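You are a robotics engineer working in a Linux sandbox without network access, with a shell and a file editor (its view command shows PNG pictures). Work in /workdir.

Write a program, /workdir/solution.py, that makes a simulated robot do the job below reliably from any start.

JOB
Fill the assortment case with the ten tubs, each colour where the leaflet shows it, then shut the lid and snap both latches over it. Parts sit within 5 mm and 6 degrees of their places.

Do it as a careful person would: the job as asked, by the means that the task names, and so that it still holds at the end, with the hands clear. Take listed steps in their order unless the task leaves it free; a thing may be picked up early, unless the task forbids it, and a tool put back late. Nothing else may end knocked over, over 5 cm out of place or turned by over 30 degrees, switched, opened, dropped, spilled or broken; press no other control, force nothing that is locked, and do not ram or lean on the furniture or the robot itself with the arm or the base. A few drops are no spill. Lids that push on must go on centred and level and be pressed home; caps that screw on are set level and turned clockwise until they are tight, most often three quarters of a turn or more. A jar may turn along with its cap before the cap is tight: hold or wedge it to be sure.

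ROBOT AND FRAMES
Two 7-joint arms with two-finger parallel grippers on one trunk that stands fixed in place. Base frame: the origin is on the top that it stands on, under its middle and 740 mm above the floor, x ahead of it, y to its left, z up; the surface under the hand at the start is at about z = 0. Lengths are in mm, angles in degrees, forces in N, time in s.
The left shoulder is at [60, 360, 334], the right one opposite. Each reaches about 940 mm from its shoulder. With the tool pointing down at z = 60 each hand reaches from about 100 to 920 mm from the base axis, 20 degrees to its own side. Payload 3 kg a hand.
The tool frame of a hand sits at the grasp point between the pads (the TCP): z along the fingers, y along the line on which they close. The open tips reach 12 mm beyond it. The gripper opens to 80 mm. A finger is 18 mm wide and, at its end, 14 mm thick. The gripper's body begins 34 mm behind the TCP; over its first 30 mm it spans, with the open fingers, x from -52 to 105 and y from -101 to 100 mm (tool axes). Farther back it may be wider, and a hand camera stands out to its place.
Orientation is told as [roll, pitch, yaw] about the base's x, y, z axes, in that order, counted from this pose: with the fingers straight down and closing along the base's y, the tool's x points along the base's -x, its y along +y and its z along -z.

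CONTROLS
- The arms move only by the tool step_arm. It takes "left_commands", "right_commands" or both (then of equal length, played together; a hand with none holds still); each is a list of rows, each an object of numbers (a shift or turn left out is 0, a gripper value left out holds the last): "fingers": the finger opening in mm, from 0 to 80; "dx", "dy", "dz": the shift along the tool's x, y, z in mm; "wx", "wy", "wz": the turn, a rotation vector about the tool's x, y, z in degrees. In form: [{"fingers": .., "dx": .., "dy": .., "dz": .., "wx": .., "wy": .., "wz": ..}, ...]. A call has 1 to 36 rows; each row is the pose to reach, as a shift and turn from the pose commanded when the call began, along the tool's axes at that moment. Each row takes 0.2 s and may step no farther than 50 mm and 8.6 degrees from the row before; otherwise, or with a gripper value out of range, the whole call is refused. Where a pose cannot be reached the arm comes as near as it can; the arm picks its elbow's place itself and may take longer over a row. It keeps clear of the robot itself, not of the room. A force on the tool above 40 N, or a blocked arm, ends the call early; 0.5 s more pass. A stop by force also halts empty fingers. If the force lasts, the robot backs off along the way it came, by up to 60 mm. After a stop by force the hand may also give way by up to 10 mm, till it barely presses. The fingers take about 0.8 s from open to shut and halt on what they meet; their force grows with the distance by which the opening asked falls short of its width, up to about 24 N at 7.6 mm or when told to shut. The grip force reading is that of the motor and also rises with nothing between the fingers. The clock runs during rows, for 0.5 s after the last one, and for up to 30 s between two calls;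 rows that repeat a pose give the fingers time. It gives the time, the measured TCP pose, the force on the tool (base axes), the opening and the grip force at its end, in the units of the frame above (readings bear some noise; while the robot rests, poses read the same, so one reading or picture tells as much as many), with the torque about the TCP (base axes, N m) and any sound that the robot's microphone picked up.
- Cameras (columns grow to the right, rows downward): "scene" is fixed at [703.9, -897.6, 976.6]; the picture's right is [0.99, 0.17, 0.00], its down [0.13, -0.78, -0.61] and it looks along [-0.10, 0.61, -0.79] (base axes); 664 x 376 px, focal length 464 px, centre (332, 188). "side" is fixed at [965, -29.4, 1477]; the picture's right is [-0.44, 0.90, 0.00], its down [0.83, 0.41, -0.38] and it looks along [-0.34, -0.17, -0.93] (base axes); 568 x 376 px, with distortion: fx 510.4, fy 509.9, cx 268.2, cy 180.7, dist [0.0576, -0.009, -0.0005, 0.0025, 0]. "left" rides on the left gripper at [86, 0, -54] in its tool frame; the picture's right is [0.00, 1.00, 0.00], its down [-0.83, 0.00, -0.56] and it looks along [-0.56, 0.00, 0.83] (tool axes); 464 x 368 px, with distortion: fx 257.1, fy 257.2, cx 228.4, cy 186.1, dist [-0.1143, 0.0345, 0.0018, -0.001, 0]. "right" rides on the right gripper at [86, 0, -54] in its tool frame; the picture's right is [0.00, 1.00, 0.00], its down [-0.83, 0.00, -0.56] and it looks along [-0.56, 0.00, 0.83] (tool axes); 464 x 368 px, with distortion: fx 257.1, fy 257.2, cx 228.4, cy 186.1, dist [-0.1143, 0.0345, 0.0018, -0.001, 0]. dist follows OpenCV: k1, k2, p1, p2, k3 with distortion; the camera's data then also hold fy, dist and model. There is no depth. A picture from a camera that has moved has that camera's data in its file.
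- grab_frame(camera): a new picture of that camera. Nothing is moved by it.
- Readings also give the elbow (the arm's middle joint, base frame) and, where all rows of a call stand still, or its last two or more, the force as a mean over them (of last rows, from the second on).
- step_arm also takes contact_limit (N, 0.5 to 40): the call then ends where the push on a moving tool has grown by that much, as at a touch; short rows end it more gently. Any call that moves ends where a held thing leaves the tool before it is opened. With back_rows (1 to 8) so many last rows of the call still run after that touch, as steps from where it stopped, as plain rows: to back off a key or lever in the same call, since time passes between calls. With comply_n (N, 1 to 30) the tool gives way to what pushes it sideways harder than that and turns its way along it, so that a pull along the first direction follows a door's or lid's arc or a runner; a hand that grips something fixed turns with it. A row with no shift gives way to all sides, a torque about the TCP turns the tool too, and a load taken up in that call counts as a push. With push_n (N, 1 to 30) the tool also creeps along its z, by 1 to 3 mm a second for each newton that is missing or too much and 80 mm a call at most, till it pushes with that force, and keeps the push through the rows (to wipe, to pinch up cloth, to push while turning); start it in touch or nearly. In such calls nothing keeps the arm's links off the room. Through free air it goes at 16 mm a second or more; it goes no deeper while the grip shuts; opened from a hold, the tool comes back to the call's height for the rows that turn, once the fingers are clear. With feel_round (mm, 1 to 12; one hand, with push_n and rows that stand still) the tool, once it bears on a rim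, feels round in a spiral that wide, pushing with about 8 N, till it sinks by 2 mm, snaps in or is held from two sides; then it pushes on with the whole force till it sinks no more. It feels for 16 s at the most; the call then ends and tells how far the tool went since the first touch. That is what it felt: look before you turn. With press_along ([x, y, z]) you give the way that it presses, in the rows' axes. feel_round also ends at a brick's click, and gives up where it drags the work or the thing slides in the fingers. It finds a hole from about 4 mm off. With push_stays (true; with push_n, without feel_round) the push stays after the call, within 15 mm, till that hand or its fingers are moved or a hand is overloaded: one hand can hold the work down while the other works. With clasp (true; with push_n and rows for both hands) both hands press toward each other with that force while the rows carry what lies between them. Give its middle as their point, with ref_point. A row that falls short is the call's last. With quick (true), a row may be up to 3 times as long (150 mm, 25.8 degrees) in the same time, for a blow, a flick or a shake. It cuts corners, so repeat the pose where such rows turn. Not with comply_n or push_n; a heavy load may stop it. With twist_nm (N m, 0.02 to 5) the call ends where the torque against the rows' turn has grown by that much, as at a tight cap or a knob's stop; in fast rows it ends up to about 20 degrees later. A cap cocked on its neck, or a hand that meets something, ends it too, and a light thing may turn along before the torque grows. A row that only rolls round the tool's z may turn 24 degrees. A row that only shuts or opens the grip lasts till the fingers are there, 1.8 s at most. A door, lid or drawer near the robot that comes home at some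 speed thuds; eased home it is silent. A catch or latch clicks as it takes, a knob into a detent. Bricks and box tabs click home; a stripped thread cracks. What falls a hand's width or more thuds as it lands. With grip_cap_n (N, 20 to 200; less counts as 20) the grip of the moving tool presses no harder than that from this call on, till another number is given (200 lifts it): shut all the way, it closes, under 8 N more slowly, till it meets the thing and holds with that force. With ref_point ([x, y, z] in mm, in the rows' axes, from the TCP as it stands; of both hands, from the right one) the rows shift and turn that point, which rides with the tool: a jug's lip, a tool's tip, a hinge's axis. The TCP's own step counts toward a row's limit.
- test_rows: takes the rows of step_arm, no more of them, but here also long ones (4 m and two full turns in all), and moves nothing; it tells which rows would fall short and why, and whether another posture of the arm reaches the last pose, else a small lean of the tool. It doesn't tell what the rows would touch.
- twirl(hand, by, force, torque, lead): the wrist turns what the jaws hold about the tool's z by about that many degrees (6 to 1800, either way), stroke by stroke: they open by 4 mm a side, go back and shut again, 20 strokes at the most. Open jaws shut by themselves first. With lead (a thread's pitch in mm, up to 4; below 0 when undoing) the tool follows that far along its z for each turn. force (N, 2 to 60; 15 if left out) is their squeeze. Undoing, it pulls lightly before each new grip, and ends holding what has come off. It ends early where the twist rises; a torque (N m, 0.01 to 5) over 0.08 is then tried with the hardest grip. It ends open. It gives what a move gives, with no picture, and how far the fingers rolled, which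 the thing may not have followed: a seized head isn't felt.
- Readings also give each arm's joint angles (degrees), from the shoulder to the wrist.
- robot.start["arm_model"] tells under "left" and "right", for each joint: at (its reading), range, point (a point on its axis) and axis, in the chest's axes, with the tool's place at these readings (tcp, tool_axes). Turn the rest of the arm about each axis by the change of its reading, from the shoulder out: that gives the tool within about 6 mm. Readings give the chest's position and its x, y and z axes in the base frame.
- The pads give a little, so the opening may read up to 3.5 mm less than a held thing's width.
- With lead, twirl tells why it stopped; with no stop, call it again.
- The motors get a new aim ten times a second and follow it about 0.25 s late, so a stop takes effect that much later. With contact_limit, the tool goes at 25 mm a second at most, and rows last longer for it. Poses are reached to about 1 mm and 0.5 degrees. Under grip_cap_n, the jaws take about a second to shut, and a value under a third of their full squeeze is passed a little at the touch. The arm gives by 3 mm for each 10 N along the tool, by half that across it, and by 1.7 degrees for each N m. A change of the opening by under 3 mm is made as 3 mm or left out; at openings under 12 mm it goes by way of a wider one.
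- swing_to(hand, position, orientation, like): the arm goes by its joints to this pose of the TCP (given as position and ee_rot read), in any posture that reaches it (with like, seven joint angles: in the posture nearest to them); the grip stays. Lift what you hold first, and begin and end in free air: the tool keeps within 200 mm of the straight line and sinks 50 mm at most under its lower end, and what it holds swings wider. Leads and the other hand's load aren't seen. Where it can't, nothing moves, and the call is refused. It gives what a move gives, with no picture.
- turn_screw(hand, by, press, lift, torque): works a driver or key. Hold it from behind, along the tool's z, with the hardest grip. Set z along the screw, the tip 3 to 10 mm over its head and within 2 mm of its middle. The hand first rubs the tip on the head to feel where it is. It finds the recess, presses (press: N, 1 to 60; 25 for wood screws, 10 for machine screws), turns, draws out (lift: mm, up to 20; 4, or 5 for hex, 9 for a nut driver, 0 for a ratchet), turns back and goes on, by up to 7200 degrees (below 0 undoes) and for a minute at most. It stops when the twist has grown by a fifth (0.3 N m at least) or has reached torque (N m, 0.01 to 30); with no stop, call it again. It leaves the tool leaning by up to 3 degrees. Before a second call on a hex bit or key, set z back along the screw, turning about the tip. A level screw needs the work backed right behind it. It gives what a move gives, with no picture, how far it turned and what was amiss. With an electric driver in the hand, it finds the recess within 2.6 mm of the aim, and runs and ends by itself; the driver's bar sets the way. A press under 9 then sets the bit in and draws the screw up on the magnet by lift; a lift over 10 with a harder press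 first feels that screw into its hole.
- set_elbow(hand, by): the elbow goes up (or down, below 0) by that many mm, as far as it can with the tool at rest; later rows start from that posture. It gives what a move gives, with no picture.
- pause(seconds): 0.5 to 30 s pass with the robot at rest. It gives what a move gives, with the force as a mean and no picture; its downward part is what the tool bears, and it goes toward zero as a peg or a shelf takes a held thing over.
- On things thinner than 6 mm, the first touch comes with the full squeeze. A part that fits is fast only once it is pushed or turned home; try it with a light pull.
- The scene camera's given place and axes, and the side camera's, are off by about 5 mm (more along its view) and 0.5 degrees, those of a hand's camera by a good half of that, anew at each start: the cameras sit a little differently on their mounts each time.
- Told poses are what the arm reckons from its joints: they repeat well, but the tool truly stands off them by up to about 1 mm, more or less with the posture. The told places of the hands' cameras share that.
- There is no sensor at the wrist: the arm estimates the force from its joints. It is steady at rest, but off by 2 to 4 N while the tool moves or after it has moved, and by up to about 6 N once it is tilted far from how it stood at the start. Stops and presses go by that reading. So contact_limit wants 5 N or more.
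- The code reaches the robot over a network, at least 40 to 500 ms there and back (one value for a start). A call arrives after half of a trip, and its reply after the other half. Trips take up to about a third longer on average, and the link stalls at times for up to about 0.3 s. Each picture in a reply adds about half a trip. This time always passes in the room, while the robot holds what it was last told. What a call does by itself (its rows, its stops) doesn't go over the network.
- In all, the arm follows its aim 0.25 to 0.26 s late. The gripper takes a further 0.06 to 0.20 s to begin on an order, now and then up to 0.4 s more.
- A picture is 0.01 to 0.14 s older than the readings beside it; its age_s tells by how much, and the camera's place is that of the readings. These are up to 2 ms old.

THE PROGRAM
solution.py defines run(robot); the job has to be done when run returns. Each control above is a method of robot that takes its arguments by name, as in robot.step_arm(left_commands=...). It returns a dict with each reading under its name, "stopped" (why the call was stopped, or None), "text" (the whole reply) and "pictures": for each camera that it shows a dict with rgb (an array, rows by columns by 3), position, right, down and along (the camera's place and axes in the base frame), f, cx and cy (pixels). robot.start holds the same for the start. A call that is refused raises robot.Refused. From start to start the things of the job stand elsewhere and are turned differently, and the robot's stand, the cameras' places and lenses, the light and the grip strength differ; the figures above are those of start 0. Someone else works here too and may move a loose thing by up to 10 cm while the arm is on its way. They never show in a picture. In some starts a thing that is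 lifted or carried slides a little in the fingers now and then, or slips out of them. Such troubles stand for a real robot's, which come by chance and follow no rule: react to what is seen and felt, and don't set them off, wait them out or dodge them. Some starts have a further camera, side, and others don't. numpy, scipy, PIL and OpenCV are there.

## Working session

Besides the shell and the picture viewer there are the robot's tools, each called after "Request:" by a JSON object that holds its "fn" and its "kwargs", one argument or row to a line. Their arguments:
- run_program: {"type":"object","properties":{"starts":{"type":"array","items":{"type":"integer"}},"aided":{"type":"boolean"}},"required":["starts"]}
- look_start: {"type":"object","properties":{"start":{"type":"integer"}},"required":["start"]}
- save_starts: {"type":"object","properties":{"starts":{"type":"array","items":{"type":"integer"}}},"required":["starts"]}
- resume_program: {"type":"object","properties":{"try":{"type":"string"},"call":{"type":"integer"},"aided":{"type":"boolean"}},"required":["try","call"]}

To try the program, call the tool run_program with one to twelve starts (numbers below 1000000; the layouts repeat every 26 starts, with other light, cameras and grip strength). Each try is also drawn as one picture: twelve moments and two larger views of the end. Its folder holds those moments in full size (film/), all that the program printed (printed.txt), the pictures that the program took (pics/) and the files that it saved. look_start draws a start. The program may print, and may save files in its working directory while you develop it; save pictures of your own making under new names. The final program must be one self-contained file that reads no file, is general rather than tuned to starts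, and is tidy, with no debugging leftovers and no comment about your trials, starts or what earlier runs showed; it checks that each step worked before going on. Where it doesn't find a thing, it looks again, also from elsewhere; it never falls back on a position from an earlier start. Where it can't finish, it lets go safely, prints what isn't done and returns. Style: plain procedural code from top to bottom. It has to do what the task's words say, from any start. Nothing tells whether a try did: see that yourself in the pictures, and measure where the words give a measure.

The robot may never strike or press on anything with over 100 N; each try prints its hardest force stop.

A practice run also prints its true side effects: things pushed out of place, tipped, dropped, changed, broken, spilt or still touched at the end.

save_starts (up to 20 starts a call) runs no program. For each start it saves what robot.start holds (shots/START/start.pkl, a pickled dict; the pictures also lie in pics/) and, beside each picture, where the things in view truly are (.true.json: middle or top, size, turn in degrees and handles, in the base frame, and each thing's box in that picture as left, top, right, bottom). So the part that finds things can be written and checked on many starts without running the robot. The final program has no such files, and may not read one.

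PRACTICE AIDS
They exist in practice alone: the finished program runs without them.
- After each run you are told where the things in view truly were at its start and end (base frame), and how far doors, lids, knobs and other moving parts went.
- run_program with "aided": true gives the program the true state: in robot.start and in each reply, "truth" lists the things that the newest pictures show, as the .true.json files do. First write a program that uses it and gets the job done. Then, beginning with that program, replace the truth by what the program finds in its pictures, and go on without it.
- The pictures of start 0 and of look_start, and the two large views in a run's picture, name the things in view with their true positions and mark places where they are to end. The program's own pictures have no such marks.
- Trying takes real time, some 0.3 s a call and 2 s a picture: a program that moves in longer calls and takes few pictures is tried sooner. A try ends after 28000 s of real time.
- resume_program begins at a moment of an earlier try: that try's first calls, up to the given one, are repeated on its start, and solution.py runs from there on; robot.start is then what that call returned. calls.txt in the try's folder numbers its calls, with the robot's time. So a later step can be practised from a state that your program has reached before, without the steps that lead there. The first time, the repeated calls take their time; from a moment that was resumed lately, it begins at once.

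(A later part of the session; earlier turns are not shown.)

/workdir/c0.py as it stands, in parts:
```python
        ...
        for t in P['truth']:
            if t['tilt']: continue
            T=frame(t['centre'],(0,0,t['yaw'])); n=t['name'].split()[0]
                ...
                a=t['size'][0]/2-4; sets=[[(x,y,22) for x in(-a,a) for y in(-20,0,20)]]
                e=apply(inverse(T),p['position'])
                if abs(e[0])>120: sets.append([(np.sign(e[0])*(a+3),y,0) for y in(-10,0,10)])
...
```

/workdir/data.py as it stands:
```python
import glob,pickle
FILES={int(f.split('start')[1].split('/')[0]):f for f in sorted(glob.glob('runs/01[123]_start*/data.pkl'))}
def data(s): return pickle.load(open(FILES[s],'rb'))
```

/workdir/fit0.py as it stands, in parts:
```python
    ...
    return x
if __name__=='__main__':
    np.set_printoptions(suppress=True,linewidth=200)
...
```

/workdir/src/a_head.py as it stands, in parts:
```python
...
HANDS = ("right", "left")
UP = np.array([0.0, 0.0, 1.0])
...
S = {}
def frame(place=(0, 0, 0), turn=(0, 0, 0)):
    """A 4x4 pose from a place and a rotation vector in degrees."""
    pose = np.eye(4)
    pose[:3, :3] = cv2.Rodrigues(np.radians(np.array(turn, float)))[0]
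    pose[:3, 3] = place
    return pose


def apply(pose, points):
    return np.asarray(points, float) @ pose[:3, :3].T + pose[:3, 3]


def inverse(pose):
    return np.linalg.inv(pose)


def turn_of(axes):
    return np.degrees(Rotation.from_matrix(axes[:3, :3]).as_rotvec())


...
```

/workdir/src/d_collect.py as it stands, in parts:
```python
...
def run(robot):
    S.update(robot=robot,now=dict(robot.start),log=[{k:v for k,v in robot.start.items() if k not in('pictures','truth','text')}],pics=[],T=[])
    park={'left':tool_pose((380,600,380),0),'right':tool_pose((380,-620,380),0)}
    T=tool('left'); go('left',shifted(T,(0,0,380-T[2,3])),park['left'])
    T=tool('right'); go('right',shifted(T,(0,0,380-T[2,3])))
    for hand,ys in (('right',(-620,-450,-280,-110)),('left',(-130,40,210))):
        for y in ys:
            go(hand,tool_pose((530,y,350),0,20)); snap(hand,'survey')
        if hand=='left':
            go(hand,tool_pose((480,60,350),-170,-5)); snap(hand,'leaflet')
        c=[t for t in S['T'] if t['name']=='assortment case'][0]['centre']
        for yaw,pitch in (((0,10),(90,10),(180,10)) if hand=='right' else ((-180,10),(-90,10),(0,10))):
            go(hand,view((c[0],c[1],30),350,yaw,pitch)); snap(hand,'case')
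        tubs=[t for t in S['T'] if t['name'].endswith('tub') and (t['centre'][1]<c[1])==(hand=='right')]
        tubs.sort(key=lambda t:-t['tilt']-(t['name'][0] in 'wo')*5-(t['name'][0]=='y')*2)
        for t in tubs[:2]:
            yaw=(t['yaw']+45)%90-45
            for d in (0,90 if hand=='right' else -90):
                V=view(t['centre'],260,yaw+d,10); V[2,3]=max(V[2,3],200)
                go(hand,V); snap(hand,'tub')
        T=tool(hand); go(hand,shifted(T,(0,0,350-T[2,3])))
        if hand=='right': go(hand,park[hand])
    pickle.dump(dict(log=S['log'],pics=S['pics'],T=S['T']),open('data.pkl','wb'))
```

View /workdir/v/t1.png

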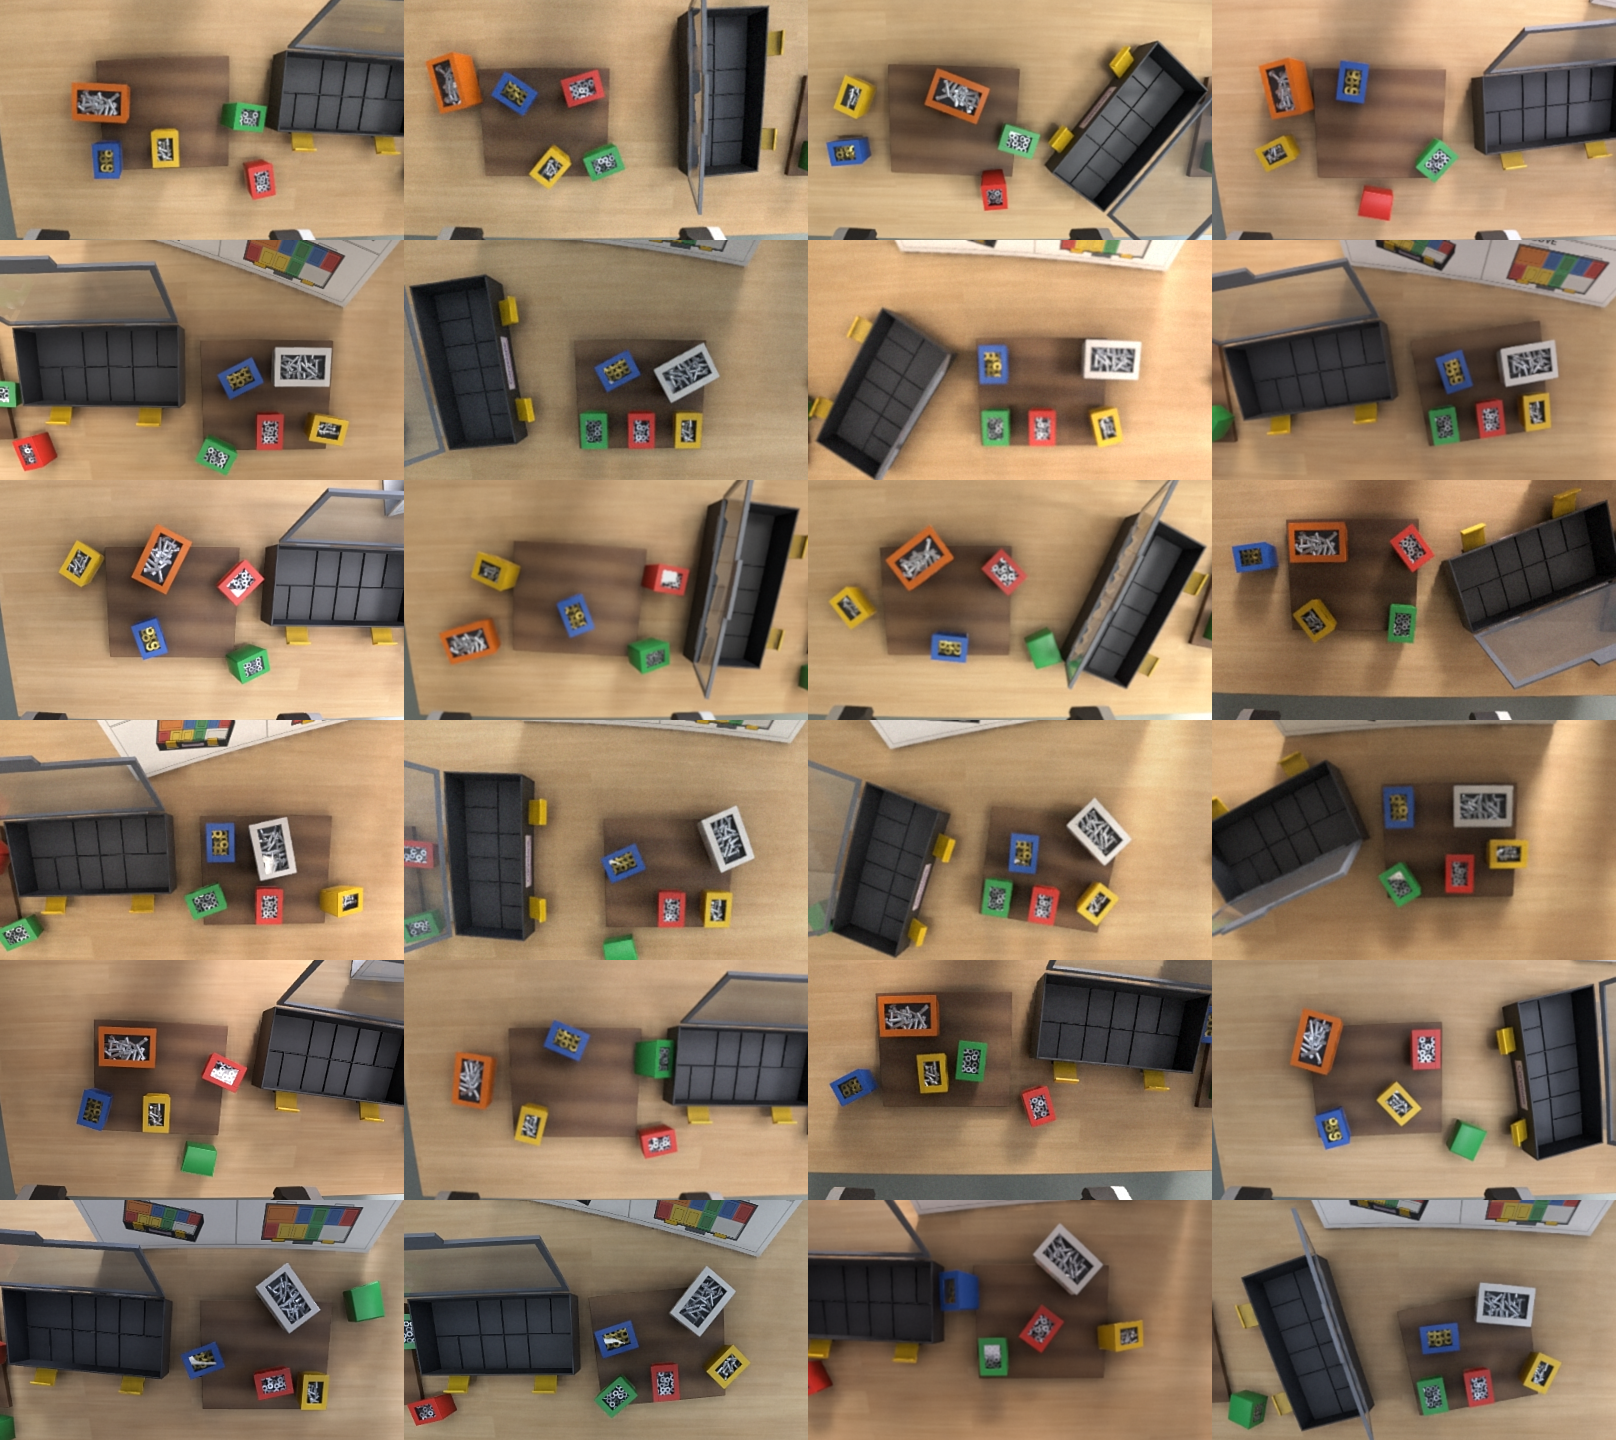

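```bash
cd /workdir; sed -i "s/if t\['tilt'\]: continue/if t.get('tilt',1): continue/" c0.py; python3 c0.py
```

```text
4 wood G [0.25 0.56] [0.23 0.46] R/G [1.51 1.66] [1.55 1.67] B/G [0.57 0.62] [0.51 0.56]
7 wood G [0.2  0.38] [0.25 0.42] R/G [1.5  1.69] [1.46 1.52] B/G [0.5  0.54] [0.49 0.57]
0 wood G [0.33 0.48] [0.21 0.39] R/G [1.48 1.52] [1.54 1.61] B/G [0.51 0.56] [0.49 0.56]
11 wood G [0.21 0.42] [0.14 0.36] R/G [1.49 1.67] [1.36 1.45] B/G [0.55 0.63] [0.61 0.67]
12 wood G [0.2  0.45] [0.23 0.31] R/G [1.48 1.57] [1.29 1.34] B/G [0.53 0.61] [0.6  0.64]
14 wood G [0.19 0.34] [0.16 0.31] R/G [1.53 1.67] [1.67 1.76] B/G [0.49 0.54] [0.5  0.56]
15 wood G [0.22 0.44] [0.2  0.35] R/G [1.4  1.48] [1.36 1.42] B/G [0.57 0.64] [0.59 0.63]
17 wood G [0.18 0.34] [0.15 0.31] R/G [1.62 1.73] [1.59 1.7 ] B/G [0.44 0.49] [0.46 0.51]
19 wood G [0.17 0.28] [0.18 0.38] R/G [1.62 1.74] [1.66 1.72] B/G [0.46 0.55] [0.48 0.51]
2 wood G [0.28 0.48] [0.2  0.36] R/G [1.38 1.47] [1.35 1.42] B/G [0.54 0.61] [0.55 0.6 ]
3 wood G [0.29 0.52] [0.27 0.54] R/G [1.41 1.47] [1.64 1.7 ] B/G [0.5  0.56] [0.47 0.52]
6 wood G [0.27 0.64] [0.28 0.42] R/G [1.46 1.53] [1.6  1.66] B/G [0.54 0.63] [0.48 0.53]
8 wood G [0.28 0.57] [0.26 0.49] R/G [1.39 1.58] [1.53 1.61] B/G [0.49 0.58] [0.49 0.52]
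9 wood G [0.15 0.27] [0.19 0.38] R/G [1.47 1.85] [1.36 1.75] B/G [0.46 0.6 ] [0.46 0.64]
yellow False 150 [1.98 1.19 0.1 ] [0.6  0.37 0.03] sum [1.43 3.26 5.37]
green False 162 [0.22 0.99 0.27] [0.15 0.66 0.19] sum [0.59 1.47 2.52]
green True 205 [0.05 0.21 0.04] [0.15 0.74 0.12] sum [0.07 0.35 1.5 ]
blue False 229 [0.17 0.34 1.  ] [0.12 0.23 0.66] sum [0.53 1.53 3.36]
blue True 256 [0.03 0.07 0.2 ] [0.1  0.21 0.68] sum [0.08 0.31 1.18]
board False 134 [0.36 0.21 0.12] [0.53 0.3  0.17] sum [0.35 0.7  1.46]
wood False 3376 [1.58 1.   0.5 ] [0.52 0.32 0.16] sum [1.83 3.08 5.83]
case False 171 [0.08 0.08 0.08] [0.34 0.32 0.34] sum [0.09 0.23 0.86]
yellow True 206 [0.66 0.32 0.  ] [0.67 0.32 0.  ] sum [0.16 0.97 2.66]
red True 313 [0.37 0.02 0.01] [0.93 0.05 0.02] sum [0.1  0.42 2.95]
white False 118 [1.84 1.68 1.52] [0.37 0.33 0.3 ] sum [2.28 5.08 7.47]
white True 135 [0.42 0.3  0.24] [0.43 0.32 0.25] sum [0.24 0.94 3.  ]
red False 226 [1.81 0.17 0.13] [0.84 0.09 0.07] sum [0.98 2.14 3.58]
orange False 62 [1.73 0.44 0.09] [0.77 0.19 0.04] sum [1.32 2.22 3.73]
orange True 73 [0.85 0.15 0.01] [0.84 0.15 0.01] sum [0.28 1.01 1.8 ]
```

View /workdir/v/t1.png

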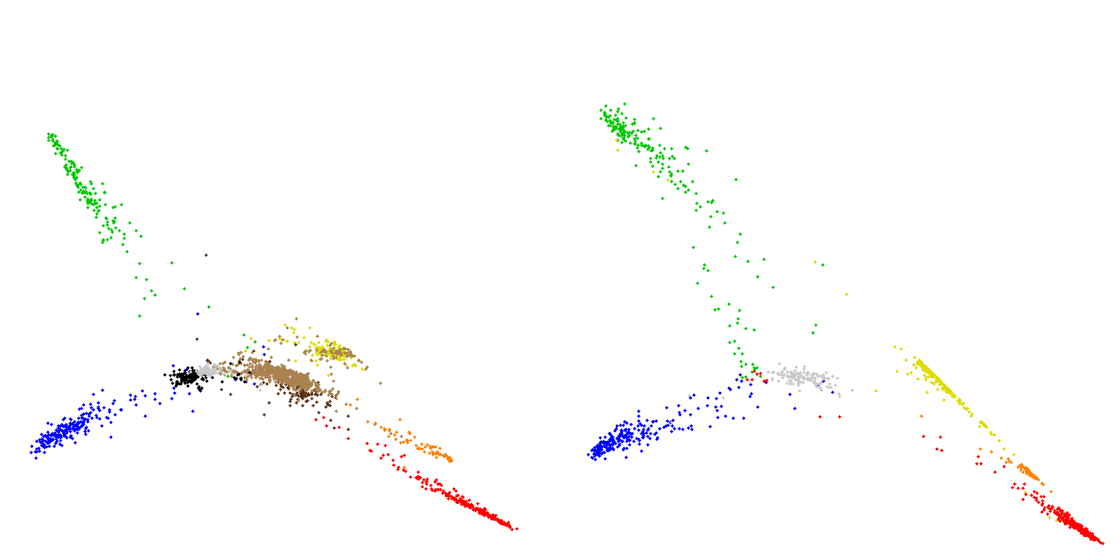

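```bash
cd /workdir; cat > src/b_shapes.py <<'EOF'


# ---------------------------------------------------------------- the things of the job

CORNERS = np.array([[-1, -1], [1, -1], [1, 1], [-1, 1]])
FACES = ((0, 3, 2, 1), (4, 5, 6, 7), (0, 1, 5, 4), (1, 2, 6, 5), (2, 3, 7, 6), (3, 0, 4, 7))


def solid(foot, top, low, high, window=None, place=np.eye(4)):
    """A box that may taper from its top's half sizes to its foot's, with its edges, faces and skin points."""
    corners = np.vstack([np.c_[CORNERS * foot, [low] * 4], np.c_[CORNERS * top, [high] * 4]])
    face_of = {(f[i - 1], f[i]): n for n, f in enumerate(FACES) for i in range(4)}
    edges = [(a, b, n, face_of[b, a]) for (a, b), n in face_of.items() if a < b]
    if window:
        corners = np.vstack([corners, np.c_[CORNERS * window, [high] * 4]])
        edges += [(8 + (i + 1) % 4, 8 + i, 1, 6) for i in range(4)]
    corners = apply(place, corners)
    normals, skin = [], []
    for a, b, c, d in corners[np.array(FACES)]:
        normal = np.cross(b - a, c - a)
        normals.append(normal / np.linalg.norm(normal))
        steps = [np.linspace(0, 1, 2 + int(np.linalg.norm(side - a) / 9)) for side in (b, d)]
        u, v = (grid.reshape(-1, 1) for grid in np.meshgrid(*steps))
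        skin.append((a * (1 - u) + b * u) * (1 - v) + (d * (1 - u) + c * u) * v)
    levels = (corners[[f[0] for f in FACES]] * normals).sum(1)
    return dict(corners=corners, edges=np.array(edges), normals=np.array(normals), levels=levels, skin=np.vstack(skin))


def block(xs, ys, zs, place=np.eye(4)):
    half = (np.ptp(xs) / 2, np.ptp(ys) / 2)
    return solid(half, half, *zs, place=place @ frame((np.mean(xs), np.mean(ys), 0)))


def gap_to(shape, pose, points):
    """About how far points lie outside a solid; negative inside it."""
    return ((np.asarray(points) - pose[:3, 3]) @ (pose[:3, :3] @ shape["normals"].T) - shape["levels"]).max(-1)


# A tub's frame lies in its middle, with y along its 55 mm side and its window on top.
SMALL_TUB = solid((17.7, 24.3), (20, 27.5), -22, 22, window=(12, 17.5))
BIG_TUB = solid((38.2, 24.3), (40.5, 27.5), -22, 22, window=(32.5, 17.5))
TUB = dict(white=BIG_TUB, orange=BIG_TUB, red=SMALL_TUB, yellow=SMALL_TUB, blue=SMALL_TUB, green=SMALL_TUB)
RESTS = [frame(turn=turn) for turn in ((0, 0, 0), (0, 87, 0), (86, 0, 0), (180, 0, 0))]

# The case's frame lies on the table under its middle, with y toward the hinge.
RIM = 50.5
SEATED = 28.0
HINGE = np.array([0.0, 61.5, 53.0])
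LID_OPEN = 108
LATCH_X = (-75, 75)
CASE = block((-126, 126), (-59.3, 59.3), (0, RIM))
OPEN_LATCHES = [block((x - 18, x + 18), (-91, -59), (25, 50)) for x in LATCH_X]

# The leaflet's plan, in its order: colour, and x and y in the case.
PLAN = (("orange", -82, 28), ("white", 82, -28), ("red", 102.5, 28), ("red", -102.5, -28), ("yellow", -61.5, -28),
        ("yellow", -20.5, -28), ("blue", -20.5, 28), ("blue", 61.5, 28), ("green", 20.5, 28), ("green", 20.5, -28))


def finger_solids(opening):
    return [solid((9, 13), (9, 7), -34, 12, place=frame((0, side * (opening / 2 + 7), 0))
                  @ np.array([[1, 0, 0, 0], [0, 1, -side * 0.13, side * 1.6], [0, 0, 1, 0], [0, 0, 0, 1]]))
            for side in (-1, 1)]
EOF
cat > src/c_vision.py <<'EOF'


# ---------------------------------------------------------------- pictures

LINEAR = ((np.arange(256) / 255) ** 2.2).astype(np.float32)
WOOD = np.array([1.6, 1.0, 0.5], np.float32)


def ramp(value, zero, one):
    return np.clip((value - zero) / (one - zero), 0, 1)


def prepare(raw, hand, tool, opening):
    """A picture in linear light, balanced on the table's wood, with the fingers masked out."""
    light = LINEAR[raw["rgb"]]
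    red, green, blue = light[::3, ::3].reshape(-1, 3).T
    woody = (red > 1.15 * green) & (red < 2.1 * green) & (blue < 0.8 * green) & (blue > 0.3 * green)
    if woody.mean() > 0.08 or hand not in S["wood"]:
        wood = light[::3, ::3].reshape(-1, 3)[woody]
        S["wood"][hand] = np.median(wood[wood[:, 1] > 0.8 * np.median(wood[:, 1])], 0) if len(wood) else WOOD / 3
    told = frame(raw["position"])
    told[:3, :3] = np.array([raw["right"], raw["down"], raw["along"]]).T
    pic = dict(hand=hand, told=told, tool=tool, light=light * (WOOD / S["wood"][hand]), maps={},
               focal=np.array([raw["f"], raw.get("fy", raw["f"])]), centre=np.array([raw["cx"], raw["cy"]]),
               dist=raw.get("dist", np.zeros(5)), clear=np.pad(np.ones(np.subtract(light.shape[:2], 6), np.float32), 3))
    for finger in finger_solids(opening):
        cover(pic["clear"], pic, finger, tool, grow=7)
    return pic


def camera(pic):
    return pic["told"] @ S["eye"][pic["hand"]]


def project(pic, points):
    local = apply(inverse(camera(pic)), points)
    x, y = np.moveaxis(local[..., :2] / np.maximum(local[..., 2:], 1), -1, 0)
    k1, k2, p1, p2, k3 = pic["dist"]
    r2 = np.minimum(x * x + y * y, 2)
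    gain = 1 + r2 * (k1 + r2 * (k2 + r2 * k3))
    bent = [x * gain + 2 * p1 * x * y + p2 * (r2 + 2 * x * x), y * gain + 2 * p2 * x * y + p1 * (r2 + 2 * y * y)]
    return np.clip(np.stack(bent, -1) * pic["focal"] + pic["centre"], -3000, 3000)


def sample(image, pixels):
    flat = np.resize(pixels.astype(np.float32).reshape(-1, 2), (pixels.size // 2048 + 1, 1024, 2))
    values = cv2.remap(image, flat, None, cv2.INTER_LINEAR)
    return values.reshape(-1, *image.shape[2:])[:pixels.size // 2].reshape(pixels.shape[:-1] + image.shape[2:])


def cover(image, pic, shape, pose, grow=0):
    """Blanks a solid's outline in an image."""
    hull = cv2.convexHull(np.round(project(pic, apply(pose, shape["skin"]))).astype(np.int32))
    cv2.fillConvexPoly(image, hull, 0)
    cv2.polylines(image, [hull], True, 0, 2 * grow + 1)


def likeness(pic, colour):
    """For each pixel, from 0 to 1, how much it looks like a tub's colour, like wood, or like the case."""
    if colour not in pic["maps"]:
        red, green, blue = cv2.split(cv2.GaussianBlur(pic["light"], (0, 0), 0.6) + 0.004)
        most, least = np.maximum(np.maximum(red, green), blue), np.minimum(np.minimum(red, green), blue)
        strength = 1 - least / most
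        hue = (green - blue) / np.maximum(red - blue, 1e-3)
        warm = ramp(red / most, 0.85, 1)
        if colour == "red":
            like = warm * ramp(strength, 0.4, 0.6) * ramp(hue, 0.16, 0.09) * ramp(hue, -0.3, -0.15)
        elif colour == "orange":
            like = warm * ramp(strength, 0.65, 0.8) * ramp(hue, 0.08, 0.13) * ramp(hue, 0.35, 0.27)
        elif colour == "yellow":
            like = warm * ramp(strength + 0.6 * np.clip(hue - 0.48, 0, 0.2), 0.79, 0.89) * ramp(hue, 0.27, 0.35)
        elif colour == "green":
            like = ramp(green / np.maximum(red, blue), 1.2, 1.7)
        elif colour == "blue":
            like = ramp(blue / np.maximum(red, green), 1.3, 1.8)
        elif colour == "white":
            brightest = cv2.dilate(cv2.medianBlur(least, 5), np.ones((19, 19)))
            like = ramp(strength, 0.6, 0.4) * ramp(least, 0.25, 0.55) * ramp(least / brightest, 0.4, 0.75)
        elif colour == "wood":
            like = warm * ramp(strength, 0.35, 0.55) * ramp(strength, 0.92, 0.85) * ramp(hue, 0.15, 0.25) * ramp(hue, 0.75, 0.62)
        else:
            like = 1 - likeness(pic, "wood")
        pic["maps"][colour] = like.astype(np.float32)
    return pic["maps"][colour]


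def facing(shape, poses, pic, colour):
    """Which faces show their colour to the camera. White shows only on faces that look up into the light."""
    eyes = np.einsum("nji,nj->ni", poses[:, :3, :3], camera(pic)[:3, 3] - poses[:, :3, 3])
    shown = eyes @ shape["normals"].T > shape["levels"]
    if colour == "white":
        shown &= poses[:, 2, :3] @ shape["normals"].T > 0.6
    return np.c_[shown, np.zeros(len(poses))]


def contrast(shape, poses, pic, colour, image, width):
    """For many poses: how far the colour lies just inside the outline and not outside, and how much outline shows."""
    first, second, left, right = shape["edges"].T
    shown = facing(shape, poses, pic, colour)
    corners = project(pic, shape["corners"] @ poses[:, :3, :3].transpose(0, 2, 1) + poses[:, None, :3, 3])
    along = corners[:, second] - corners[:, first]
    length = np.linalg.norm(along, axis=-1) + 1e-6
    side = shown[:, left] - shown[:, right]
    inward = (along[..., ::-1] * [1, -1] * (width * side / length)[..., None])[:, :, None]
    pixels = corners[:, first, None] + along[:, :, None] * np.linspace(0.12, 0.88, 5)[:, None]
    weight = sample(pic["clear"], pixels) * (length * abs(side))[..., None] / 5
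    step = sample(image, pixels + inward) - sample(image, pixels - inward)
    return (step * weight).sum((1, 2)), weight.sum((1, 2)), (length * abs(side)).sum(1)


def pixels_per_mm(pic, place):
    return pic["focal"][0] / max(apply(inverse(camera(pic)), place)[2], 50)


def quality(shape, pose, pics, colour):
    """The outline's contrast in each picture that shows most of it, best first."""
    found = []
    for pic in pics:
        width = max(2 * pixels_per_mm(pic, pose[:3, 3]), 1.7)
        total, seen, whole = contrast(shape, pose[None], pic, colour, likeness(pic, colour), width)
        if seen[0] > 0.5 * whole[0]:
            found.append(total[0] / seen[0])
    return sorted(found, reverse=True)


def climb(shape, poses, pics, colour, images, blurs, shake, keep):
    """Shakes many poses about, keeps what fits the pictures better, and drops the worst from round to round."""
    rng = np.random.default_rng(len(poses))
    for blur, count in zip(blurs, keep):
        scales = [pixels_per_mm(pic, poses[0, :3, 3]) for pic in pics]
        soft = [cv2.GaussianBlur(image, (0, 0), 0.6 * blur * scale) for image, scale in zip(images, scales)]
        tries = int(np.clip(900 / len(poses), 1, 60))
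        for _ in range(1 if tries == 1 else 3):
            noise = rng.normal(size=(len(poses), tries, 6)) * shake * blur * rng.uniform(0.1, 1, (len(poses), tries, 1))
            noise[:, 0] = 0
            noise, trial = noise.reshape(-1, 6), np.repeat(poses, tries, 0)
            trial[:, :3, :3] = Rotation.from_rotvec(noise[:, 3:], degrees=True).as_matrix() @ trial[:, :3, :3]
            trial[:, :3, 3] += noise[:, :3]
            score = 0
            for pic, image, scale in zip(pics, soft, scales):
                total, seen, _ = contrast(shape, trial, pic, colour, image, max(blur * scale, 1.5))
                score = score + (total - 0.25 * seen) / scale
            best = score.reshape(-1, tries).argmax(1) + np.arange(len(poses)) * tries
            poses, score = trial[best], score[best]
        poses = poses[np.argsort(-score)[:count]]
    return poses


def edge_marks(shape, pose, pic, colour, reach, hidden_by):
    """Points on a solid's outline, how a shift of each moves it outward in the picture, and how far off the edge is."""
    shown = facing(shape, pose[None], pic, colour)[0]
    corners = apply(pose, shape["corners"])
    points, ways = [np.zeros((0, 3))], [np.zeros((0, 3))]
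    for first, second, left, right in shape["edges"]:
        if shown[left] != shown[right]:
            along = corners[second] - corners[first]
            length = np.linalg.norm(along)
            points.append(corners[first] + np.linspace(3, length - 3, int(length / 2.5))[:, None] * along / length)
            ways.append(np.tile(along * (shown[left] - shown[right]), (len(points[-1]), 1)))
    points, ways = np.vstack(points), np.vstack(ways)
    pixels = project(pic, points)
    slope = np.stack([project(pic, points + 0.1 * axis) - pixels for axis in np.eye(3)], -1) / 0.1
    outward = np.einsum("nij,nj->ni", slope, ways)[:, ::-1] * [-1, 1]
    outward /= np.linalg.norm(outward, axis=1, keepdims=True) + 1e-9
    clear = pic["clear"].copy()
    for other, place in hidden_by:
        cover(clear, pic, other, place, grow=3)
    steps = np.arange(-reach - 3, reach + 3.1, 0.5)
    lines = pixels[:, None] + outward[:, None] * steps[:, None]
    change = np.linalg.norm(gaussian_filter1d(sample(pic["light"], lines), 1.6, axis=1, order=1), axis=-1)
    like = sample(likeness(pic, colour), lines)
    drop = np.clip(np.roll(like, 5, 1) - np.roll(like, -5, 1), 0, 1)
    peak = (change >= np.roll(change, 1, 1)) & (change > np.roll(change, -1, 1)) & (abs(steps) <= reach)
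    merit = peak * np.sqrt(change) * drop * (1 - 0.5 * (steps / reach) ** 2) * sample(clear, lines)
    rows, at = np.arange(len(points)), np.clip(merit.argmax(1), 1, len(steps) - 2)
    before, top, after = (change[rows, at + k] for k in (-1, 0, 1))
    offset = steps[at] + 0.25 * (before - after) / np.minimum(before - 2 * top + after, -1e-9)
    weight = np.where(merit[rows, at] > 0, ramp(drop[rows, at], 0.15, 0.6), 0)
    good = weight > 0
    return points[good], np.einsum("ni,nij->nj", outward, slope)[good], offset[good], weight[good]


def motion_rows(points, pull, pose):
    """How edge points move in the picture with a shift (mm) and a turn (degrees) of a pose about its own axes."""
    return np.c_[pull @ pose[:3, :3], np.radians(np.cross(points - pose[:3, 3], pull) @ pose[:3, :3])]


def refine(shape, pose, pics, colour, spread, reaches=(5, 3, 2, 2), hidden_by=(), calibrate=None):
    """Lays a solid's outline on the pictures' edges. Gives the pose and its doubt along and about its own axes.

    With calibrate, the mounting of that hand's camera is solved for as well.
    """
    stiffness = np.diag(1 / np.r_[spread, [3, 3, 3, 0.4, 0.4, 0.4] if calibrate else [1e-4] * 6] ** 2)
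    moved = np.zeros(12)
    for reach in reaches:
        rows, offsets, weights = [], [], []
        for pic in pics:
            points, pull, offset, weight = edge_marks(shape, pose, pic, colour, reach, hidden_by)
            rows.append(np.c_[motion_rows(points, pull, pose), -motion_rows(points, pull, camera(pic))])
            offsets.append(offset)
            weights.append(weight)
        rows, offsets, weights = np.vstack(rows), np.concatenate(offsets), np.concatenate(weights)
        step = np.zeros(12)
        for softness in np.geomspace(reach, reach / 4, 5):
            trust = weights / (1 + ((offsets - rows @ step) / softness) ** 2)
            normal = rows.T @ (rows * trust[:, None]) + stiffness
            step = np.linalg.solve(normal, rows.T @ (trust * offsets) - stiffness @ moved)
        moved += step
        pose = pose @ frame(step[:3], step[3:6])
        if calibrate:
            S["eye"][calibrate] = S["eye"][calibrate] @ frame(step[6:9], step[9:])
    return pose, np.sqrt(np.diag(np.linalg.inv(normal)))[:6]


# ---------------------------------------------------------------- finding things

TABLE = ((200, 800), (-850, 450))
FLAT = (20, 20, 0.3, 0.05, 0.05, 10)


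def grid_over(area, step, height):
    x, y = np.meshgrid(np.arange(*area[0], step), np.arange(*area[1], step))
    return np.stack([x, y, np.full(x.shape, height)], -1).reshape(-1, 3).astype(float)


def area_round(place, radius):
    return [(value - radius, value + radius) for value in place[:2]]


def mean_over_views(pics, images, points, doubt=0.0):
    """The mean of the images at these points, over the pictures that show them."""
    total, count = 0, doubt + 1e-6
    for pic, image in zip(pics, images):
        pixels = project(pic, points)
        seen = sample(pic["clear"], pixels)
        total, count = total + seen * sample(image, pixels), count + seen
    return total / count


def find_case(pics, area):
    """The case's pose, or None. The yellow latches tell its front from its back."""
    images = [likeness(pic, "case") for pic in pics]
    places = grid_over(area, 14, 0)
    dark = mean_over_views(pics, [cv2.blur(image, (41, 41)) for image in images], places + 25 * UP, 0.2)
    places = places[dark > 0.6]
    if not len(places):
        return None
    seeds = np.tile([frame(turn=(0, 0, yaw)) for yaw in range(0, 180, 12)], (len(places), 1, 1))
    seeds[:, :3, 3] = np.repeat(places, 15, 0)
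    best, found = 0.45, None
    for pose in climb(CASE, seeds, pics, "case", images, (12, 10, 6, 3), np.array([1, 1, 0, 0, 0, 0.6]), (60, 25, 10, 5)):
        for turned in (pose, pose @ frame(turn=(0, 0, 180))):
            latches = apply(turned, [(x + dx, -80, 42) for x in LATCH_X for dx in (-10, 0, 10)])
            yellow = mean_over_views(pics, [likeness(pic, "yellow") for pic in pics], latches).mean()
            merit = np.mean(quality(CASE, pose, pics, "case")[:2] or 0) * (0.5 + yellow)
            if merit > best:
                best, found = merit, turned
    return None if found is None else refine(CASE, found, pics, "case", FLAT)[0]


def showing(pics, place, most=4):
    """The nearest pictures that show a place."""
    around = place + np.c_[CORNERS * 15, np.zeros(4)]
    pics = [pic for pic in pics if sample(pic["clear"], project(pic, around)).mean() > 0.7]
    return sorted(pics, key=lambda pic: np.linalg.norm(camera(pic)[:3, 3] - place))[:most]


def find_tub(colour, pics, area, known=()):
    """The pose of the best-fitting tub of that colour in an area, or None. known: solids to disregard."""
    shape, images = TUB[colour], {}
    for pic in pics:
        images[id(pic)] = likeness(pic, colour).copy()
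        for other, place in known:
            cover(images[id(pic)], pic, other, place, grow=1)
    places = grid_over(area, 5, 42)
    middle = places.mean(0)
    soft = [cv2.GaussianBlur(images[id(pic)], (0, 0), 17 * pixels_per_mm(pic, middle)) for pic in pics]
    votes = mean_over_views(pics, soft, places, 0.3)
    best, found = 0.5, None
    for _ in range(4):
        if votes.max() < 0.12:
            break
        place = places[votes.argmax()] * [1, 1, 0] + 28 * UP
        votes[np.linalg.norm(places - place, axis=1) < 50] = 0
        views = showing(pics, place)
        if not views:
            continue
        seeds = np.array([frame(place, (0, 0, yaw)) @ rest for rest in RESTS for yaw in range(0, 360, 24)])
        poses = climb(shape, seeds, views, colour, [images[id(pic)] for pic in views], (7, 5, 3.5, 2.5, 2),
                      np.array([1, 1, 0.7, 1.5, 1.5, 2]), (60, 30, 16, 8, 1))
        pose = refine(shape, poses[0], views, colour, (5, 5, 5, 8, 8, 8), (3, 2, 2))[0]
        merit = np.mean(quality(shape, pose, views, colour)[:2] or 0)
        if merit > best and -8 < apply(pose, shape["corners"])[:, 2].min() < 65:
            best, found = merit, pose
        if best > 0.75:
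            break
    return found
EOF
cat > tv.py <<'EOF'
import sys,time
for f in ('a_head','b_shapes','c_vision'): exec(compile(open(f'src/{f}.py').read(),f,'exec'))
from data import *
np.set_printoptions(suppress=True,linewidth=200,precision=1)
def yaw_of(T): return np.degrees(np.arctan2(T[1,0],T[0,0]))
def draw(pic,items,k=2):
    im=(np.clip(pic['light']/3,0,1)**(1/2.2)*255).astype(np.uint8)[...,::-1]*(0.6+0.4*pic['clear'][...,None]); im=cv2.resize(im.astype(np.uint8),None,fx=k,fy=k,interpolation=cv2.INTER_CUBIC)
    for sh,T in items:
        vis=facing(sh,T[None],pic,'')[0]; C=apply(T,sh['corners'])
        for a,b,l,r in sh['edges']:
            if vis[l] or vis[r]:
                uv=project(pic,C[a]+np.linspace(0,1,8)[:,None]*(C[b]-C[a])); cv2.polylines(im,[np.round((uv*k+(k-1)/2)*16).astype(np.int32)],False,(255,0,255),1,cv2.LINE_AA,4)
    return im
def setup(s):
    S.update(wood={},eye={h:np.eye(4) for h in HANDS}); d=data(s); P=[]
    for p in d['pics']:
        q=prepare(p['pic'],p['hand'],p['tool'],80); q['tag']=p['tag']; P.append(q)
    return d,P
def case_truth(d):
    c=[t for t in d['T'] if t['name']=='assortment case'][0]; return frame([*c['centre'][:2],0],(0,0,c['yaw']))@frame((0,2.7,0))
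def calib(d,P):
    sur=[p for p in P if p['tag']=='survey']
    C=find_case(sur[:4],TABLE); out=[]
    for h in HANDS:
        ps=[p for p in P if p['hand']==h and p['tag']=='case']+showing([p for p in sur if p['hand']==h],C[:3,3],2)
        C2,dv=refine(CASE,C,ps,'case',FLAT,(6,4,3,2,2),calibrate=h); out.append(C2)
    return C,out
if __name__=='__main__':
  for s in (eval(sys.argv[1]) if len(sys.argv)>1 else FILES):
    d,P=setup(s); t0=time.time(); CT=case_truth(d); C,out=calib(d,P); C=out[0]
    E=inverse(CT)@C; D=inverse(out[0])@out[1]
    print(s,'case',E[:3,3],round(yaw_of(E),1),'L-R',D[:3,3],round(yaw_of(D),2),[ (S['eye'][h][:3,3],turn_of(S['eye'][h])) for h in HANDS].__repr__().replace('array','').replace(' ',''),round(time.time()-t0,1))
    sur=[p for p in P if p['tag']=='survey']; found=[]; t0=time.time(); line=''
    for colour,_,_ in PLAN:
        known=[(TUB[c],T) for c,T in found if c==colour]+[(l,C) for l in OPEN_LATCHES if colour=='yellow']
        T=find_tub(colour,sur,TABLE,known)
        if T is None: line+=f' {colour}:NONE'; continue
        found.append((colour,T)); t=min((t for t in d['T'] if t['name']==colour+' tub'),key=lambda t:np.linalg.norm(T[:3,3]-t['centre']))
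        e=np.linalg.norm(T[:3,3]-t['centre']); tilt=np.degrees(np.arccos(T[2,2])); q=quality(TUB[colour],T,showing(sur,T[:3,3]),colour)
        ye=(yaw_of(T)-t['yaw']+90)%180-90 if t['tilt']<60 else 0
        line+=f" {colour[0]}{e:.0f}/{tilt-t['tilt']:.0f}/{ye:.0f}/{np.mean(q[:2]):.2f}"+('!!' if e>4 or abs(tilt-t['tilt'])>8 or abs(ye)>5 else '')
    print('   ',line,round(time.time()-t0,1))
    cv2.imwrite(f'v/d{s}.png',np.vstack([np.hstack([draw(sur[i],[(CASE,C)]+[(TUB[c],T) for c,T in found])[:520] for i in r]) for r in ((1,2),(4,5))]))
EOF
python3 tv.py
```

```text
4 case [-0.2 -0.7  0.6] -0.5 L-R [-1.   0.9 -0.2] -0.13 [(([2.6,-0.3,2.5]),([-0.1,0.3,0.1])),(([-3.1,2.3,-6.]),([-0.2,-0.2,-0.2]))] 0.7
     o0/-1/0/0.66 white:NONE r2/-4/0/0.94 r1/3/0/0.79 y1/1/-1/0.84 y1/2/-1/0.69 b1/2/0/0.89 b0/3/-0/0.93 g1/0/-0/0.83 g1/2/0/0.82 4.7
7 case [0.4 0.6 0.4] -0.2 L-R [-0.6 -0.8  0. ] 0.13 [(([-0.1,0.3,0.8]),([0.,0.3,-0.1])),(([0.5,0.,-1.3]),([-0.,0.2,-0.2]))] 0.4
     o1/1/0/0.82 white:NONE r2/2/1/0.85 r1/2/-1/0.92 y1/0/-0/0.70 y1/0/0/0.67 b1/2/1/0.95 b1/1/-0/0.97 g1/1/0/0.91 g1/-1/1/0.81 4.2
0 case [-0.4 11.1  0.2] 0.6 L-R [-0.9 -3.1 -0. ] -0.24 [(([4.7,-11.,-1.8]),([-1.2,-0.6,-0.4])),(([3.7,-3.6,4.2]),([-0.,-0.6,0.1]))] 0.6
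     o3/1/-0/0.63 white:NONE r2/1/1/0.88 r3/2/1/0.79 y2/4/-2/0.75 y3/2/0/0.70 b4/9/1/0.81!! b3/1/0/0.90 g1/4/-0/0.86 g2/2/0/0.90 5.1
11 case [-0.  -0.9  0.6] 0.2 L-R [-0.4  0.1  0.1] 1.82 [(([-0.4,3.6,4.1]),([0.,0.1,-0.3])),(([-3.,-2.8,1.2]),([0.,0.8,-1.7]))] 0.5
     o1/1/-0/0.58 white:NONE r1/1/-1/0.84 r3/4/0/0.80 y1/2/-0/0.82 y1/2/2/0.76 b1/2/-1/0.93 b4/6/1/0.87!! g1/-1/0/0.89 g5/-6/0/0.71!! 4.9
12 case [-0.6  0.2 -0.1] -0.1 L-R [-0.8 -0.5  0.1] -0.1 [(([-0.8,-0.3,1.3]),([-0.,-0.3,-0.1])),(([2.,0.8,2.6]),([0.1,-0.1,-0.1]))] 0.4
     o1/1/0/0.78 white:NONE r2/0/-1/0.91 r1/1/1/0.83 y1/1/-0/0.81 y2/1/-1/0.91 b1/0/1/0.95 b2/2/-2/0.95 g1/0/-0/0.79 g1/1/0/0.90 3.4
14 case [ 1.1 -0.4  0.5] -0.1 L-R [ 0.3 -0.9 -0. ] 0.23 [(([0.4,3.2,4.4]),([0.1,0.1,0.3])),(([1.4,-0.6,-0.4]),([-0.1,0.,0.2]))] 0.5
     o8/22/-1/0.57!! white:NONE r2/1/-1/0.85 r1/1/-1/0.84 y2/-0/-0/0.86 y1/1/-0/0.62 b1/-3/0/0.87 b1/3/0/0.90 g1/1/-0/0.85 g1/1/-0/0.86 4.4
15 case [ 0.2 -0.1  1.9] 0.0 L-R [-0.5  0.3 -0.2] 0.04 [(([0.8,3.1,6.3]),([-0.2,0.2,-0.1])),(([0.1,0.,-4.1]),([-0.3,0.3,-0.3]))] 0.4
     o1/0/0/0.67 white:NONE r1/0/-0/0.91 r1/1/-0/0.85 y1/1/1/0.83 y2/1/1/0.79 b1/1/0/0.94 b1/2/-0/0.94 g1/1/0/0.77 g2/1/0/0.88 3.9
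17 case [ 0.9 11.4  0.1] -0.5 L-R [ 0.1 -6.1 -0.1] 0.05 [(([3.8,-5.6,-1.4]),([-0.8,-0.3,-0.3])),(([4.8,-1.4,-5.5]),([-0.4,-0.2,-0.3]))] 0.5
     o3/2/-0/0.65 w116/147/68/0.62!! r6/3/-0/0.76!! r2/2/1/0.81 y1/1/0/0.81 y5/2/-0/0.82!! b1/2/1/0.92 b4/2/-0/0.90!! g1/0/-0/0.86 g5/2/-1/0.76!! 4.1
19 case [0.9 0.7 1. ] 0.1 L-R [-1.  -0.1 -0. ] 0.34 [(([-0.2,1.1,2.1]),([0.2,-0.1,0.4])),(([-0.6,2.2,-0.8]),([0.2,0.1,-0.3]))] 0.5
     o2/-0/-1/0.63 white:NONE r2/1/-1/0.84 r1/3/-0/0.73 y1/1/0/0.81 y2/1/-1/0.65 b3/0/-1/0.91 b1/2/0/0.94 g2/2/-0/0.80 g1/2/-0/0.79 5.9
2 case [-0.4  0.5 -0.6] -0.1 L-R [-1.1 -0.4  0. ] 0.16 [(([-3.5,1.,-0.2]),([0.1,0.1,-0.])),(([-1.3,0.2,-0.5]),([0.1,-0.1,0.]))] 0.7
     o2/148/0/0.74!! white:NONE r2/1/0/0.77 r2/1/-1/0.81 y2/2/-1/0.78 y2/2/-0/0.74 b2/1/1/0.97 b3/1/-0/0.96 g2/2/-0/0.79 g2/1/-1/0.86 6.5
3 case [-0.   3.  -1.6] 0.1 L-R [ 0.  -1.4 -0.1] -0.18 [(([-0.1,1.5,-0.5]),([0.2,0.4,0.1])),(([6.4,1.4,-1.5]),([-0.,-0.2,0.2]))] 0.7
     o4/2/0/0.56!! white:NONE r3/2/0/0.80 r2/1/-0/0.72 y5/1/0/0.84!! y4/2/-0/0.73!! b6/1/-0/0.83!! b3/3/-1/0.92 g3/0/0/0.89 g2/2/-1/0.75 6.4
6 case [ 0.3 -0.1  0.5] -0.1 L-R [-0.1 -0.6 -0.1] 2.21 [(([-0.6,2.7,5.5]),([0.3,-0.4,0.1])),(([-5.2,1.7,-1.2]),([-0.2,0.9,-1.3]))] 0.5
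     o1/1/0/0.58 white:NONE r2/3/2/0.84 r1/1/0/0.86 y2/-1/1/0.75 y1/2/-0/0.79 b1/2/-0/0.93 b1/4/2/0.88 g1/-1/0/0.89 g3/3/3/0.85 4.6
8 case [-0.6  0.6 -0.4] 0.6 L-R [ 0.6  0.6 -0.2] -0.28 [(([1.5,-0.,-0.1]),([-0.4,0.2,-0.2])),(([-1.4,2.,-2.1]),([-0.,-0.,0.]))] 0.5
     o4/112/0/0.55!! white:NONE r1/1/1/0.82 r1/1/-1/0.74 y4/2/-1/0.78 y1/1/1/0.62 b2/2/1/0.88 b2/2/-1/0.94 g1/1/-1/0.76 green:NONE 6.0
9 case [-2.2  0.9 -0.3] 0.6 L-R [ 2.3  0.1 -0. ] -0.58 [(([3.4,-0.4,-4.1]),([0.1,-0.1,-1.1])),(([-2.1,0.1,2.2]),([0.1,-0.,0.1]))] 0.6
     o7/22/1/0.56!! white:NONE r2/1/2/0.74 r1/1/1/0.69 y1/2/-0/0.66 y4/2/1/0.60!! b3/1/-1/0.87 b1/2/-0/0.92 g2/2/-1/0.76 g8/122/1/0.70!! 7.6
```

```bash
cd /workdir; cat > tm.py <<'EOF'
from tv import *
rows=[]
for s,i in eval(sys.argv[1]):
    d,P=setup(s); p=P[i]
    col=dict(red=(0,0,255),orange=(0,128,255),yellow=(0,255,255),green=(0,255,0),blue=(255,60,0),white=(255,255,255))
    m=sum(likeness(p,c)[...,None]*np.array(v) for c,v in col.items()).clip(0,255).astype(np.uint8)
    c=np.repeat((likeness(p,'case')*255).astype(np.uint8)[...,None],3,2)
    rows.append(np.hstack([draw(p,[],1),m,c])[:270])
cv2.imwrite('v/t1.png',np.vstack(rows))
EOF
python3 tm.py "[(0,2),(0,5),(9,1),(9,12),(14,1)]"
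```

```text
(no output)
```

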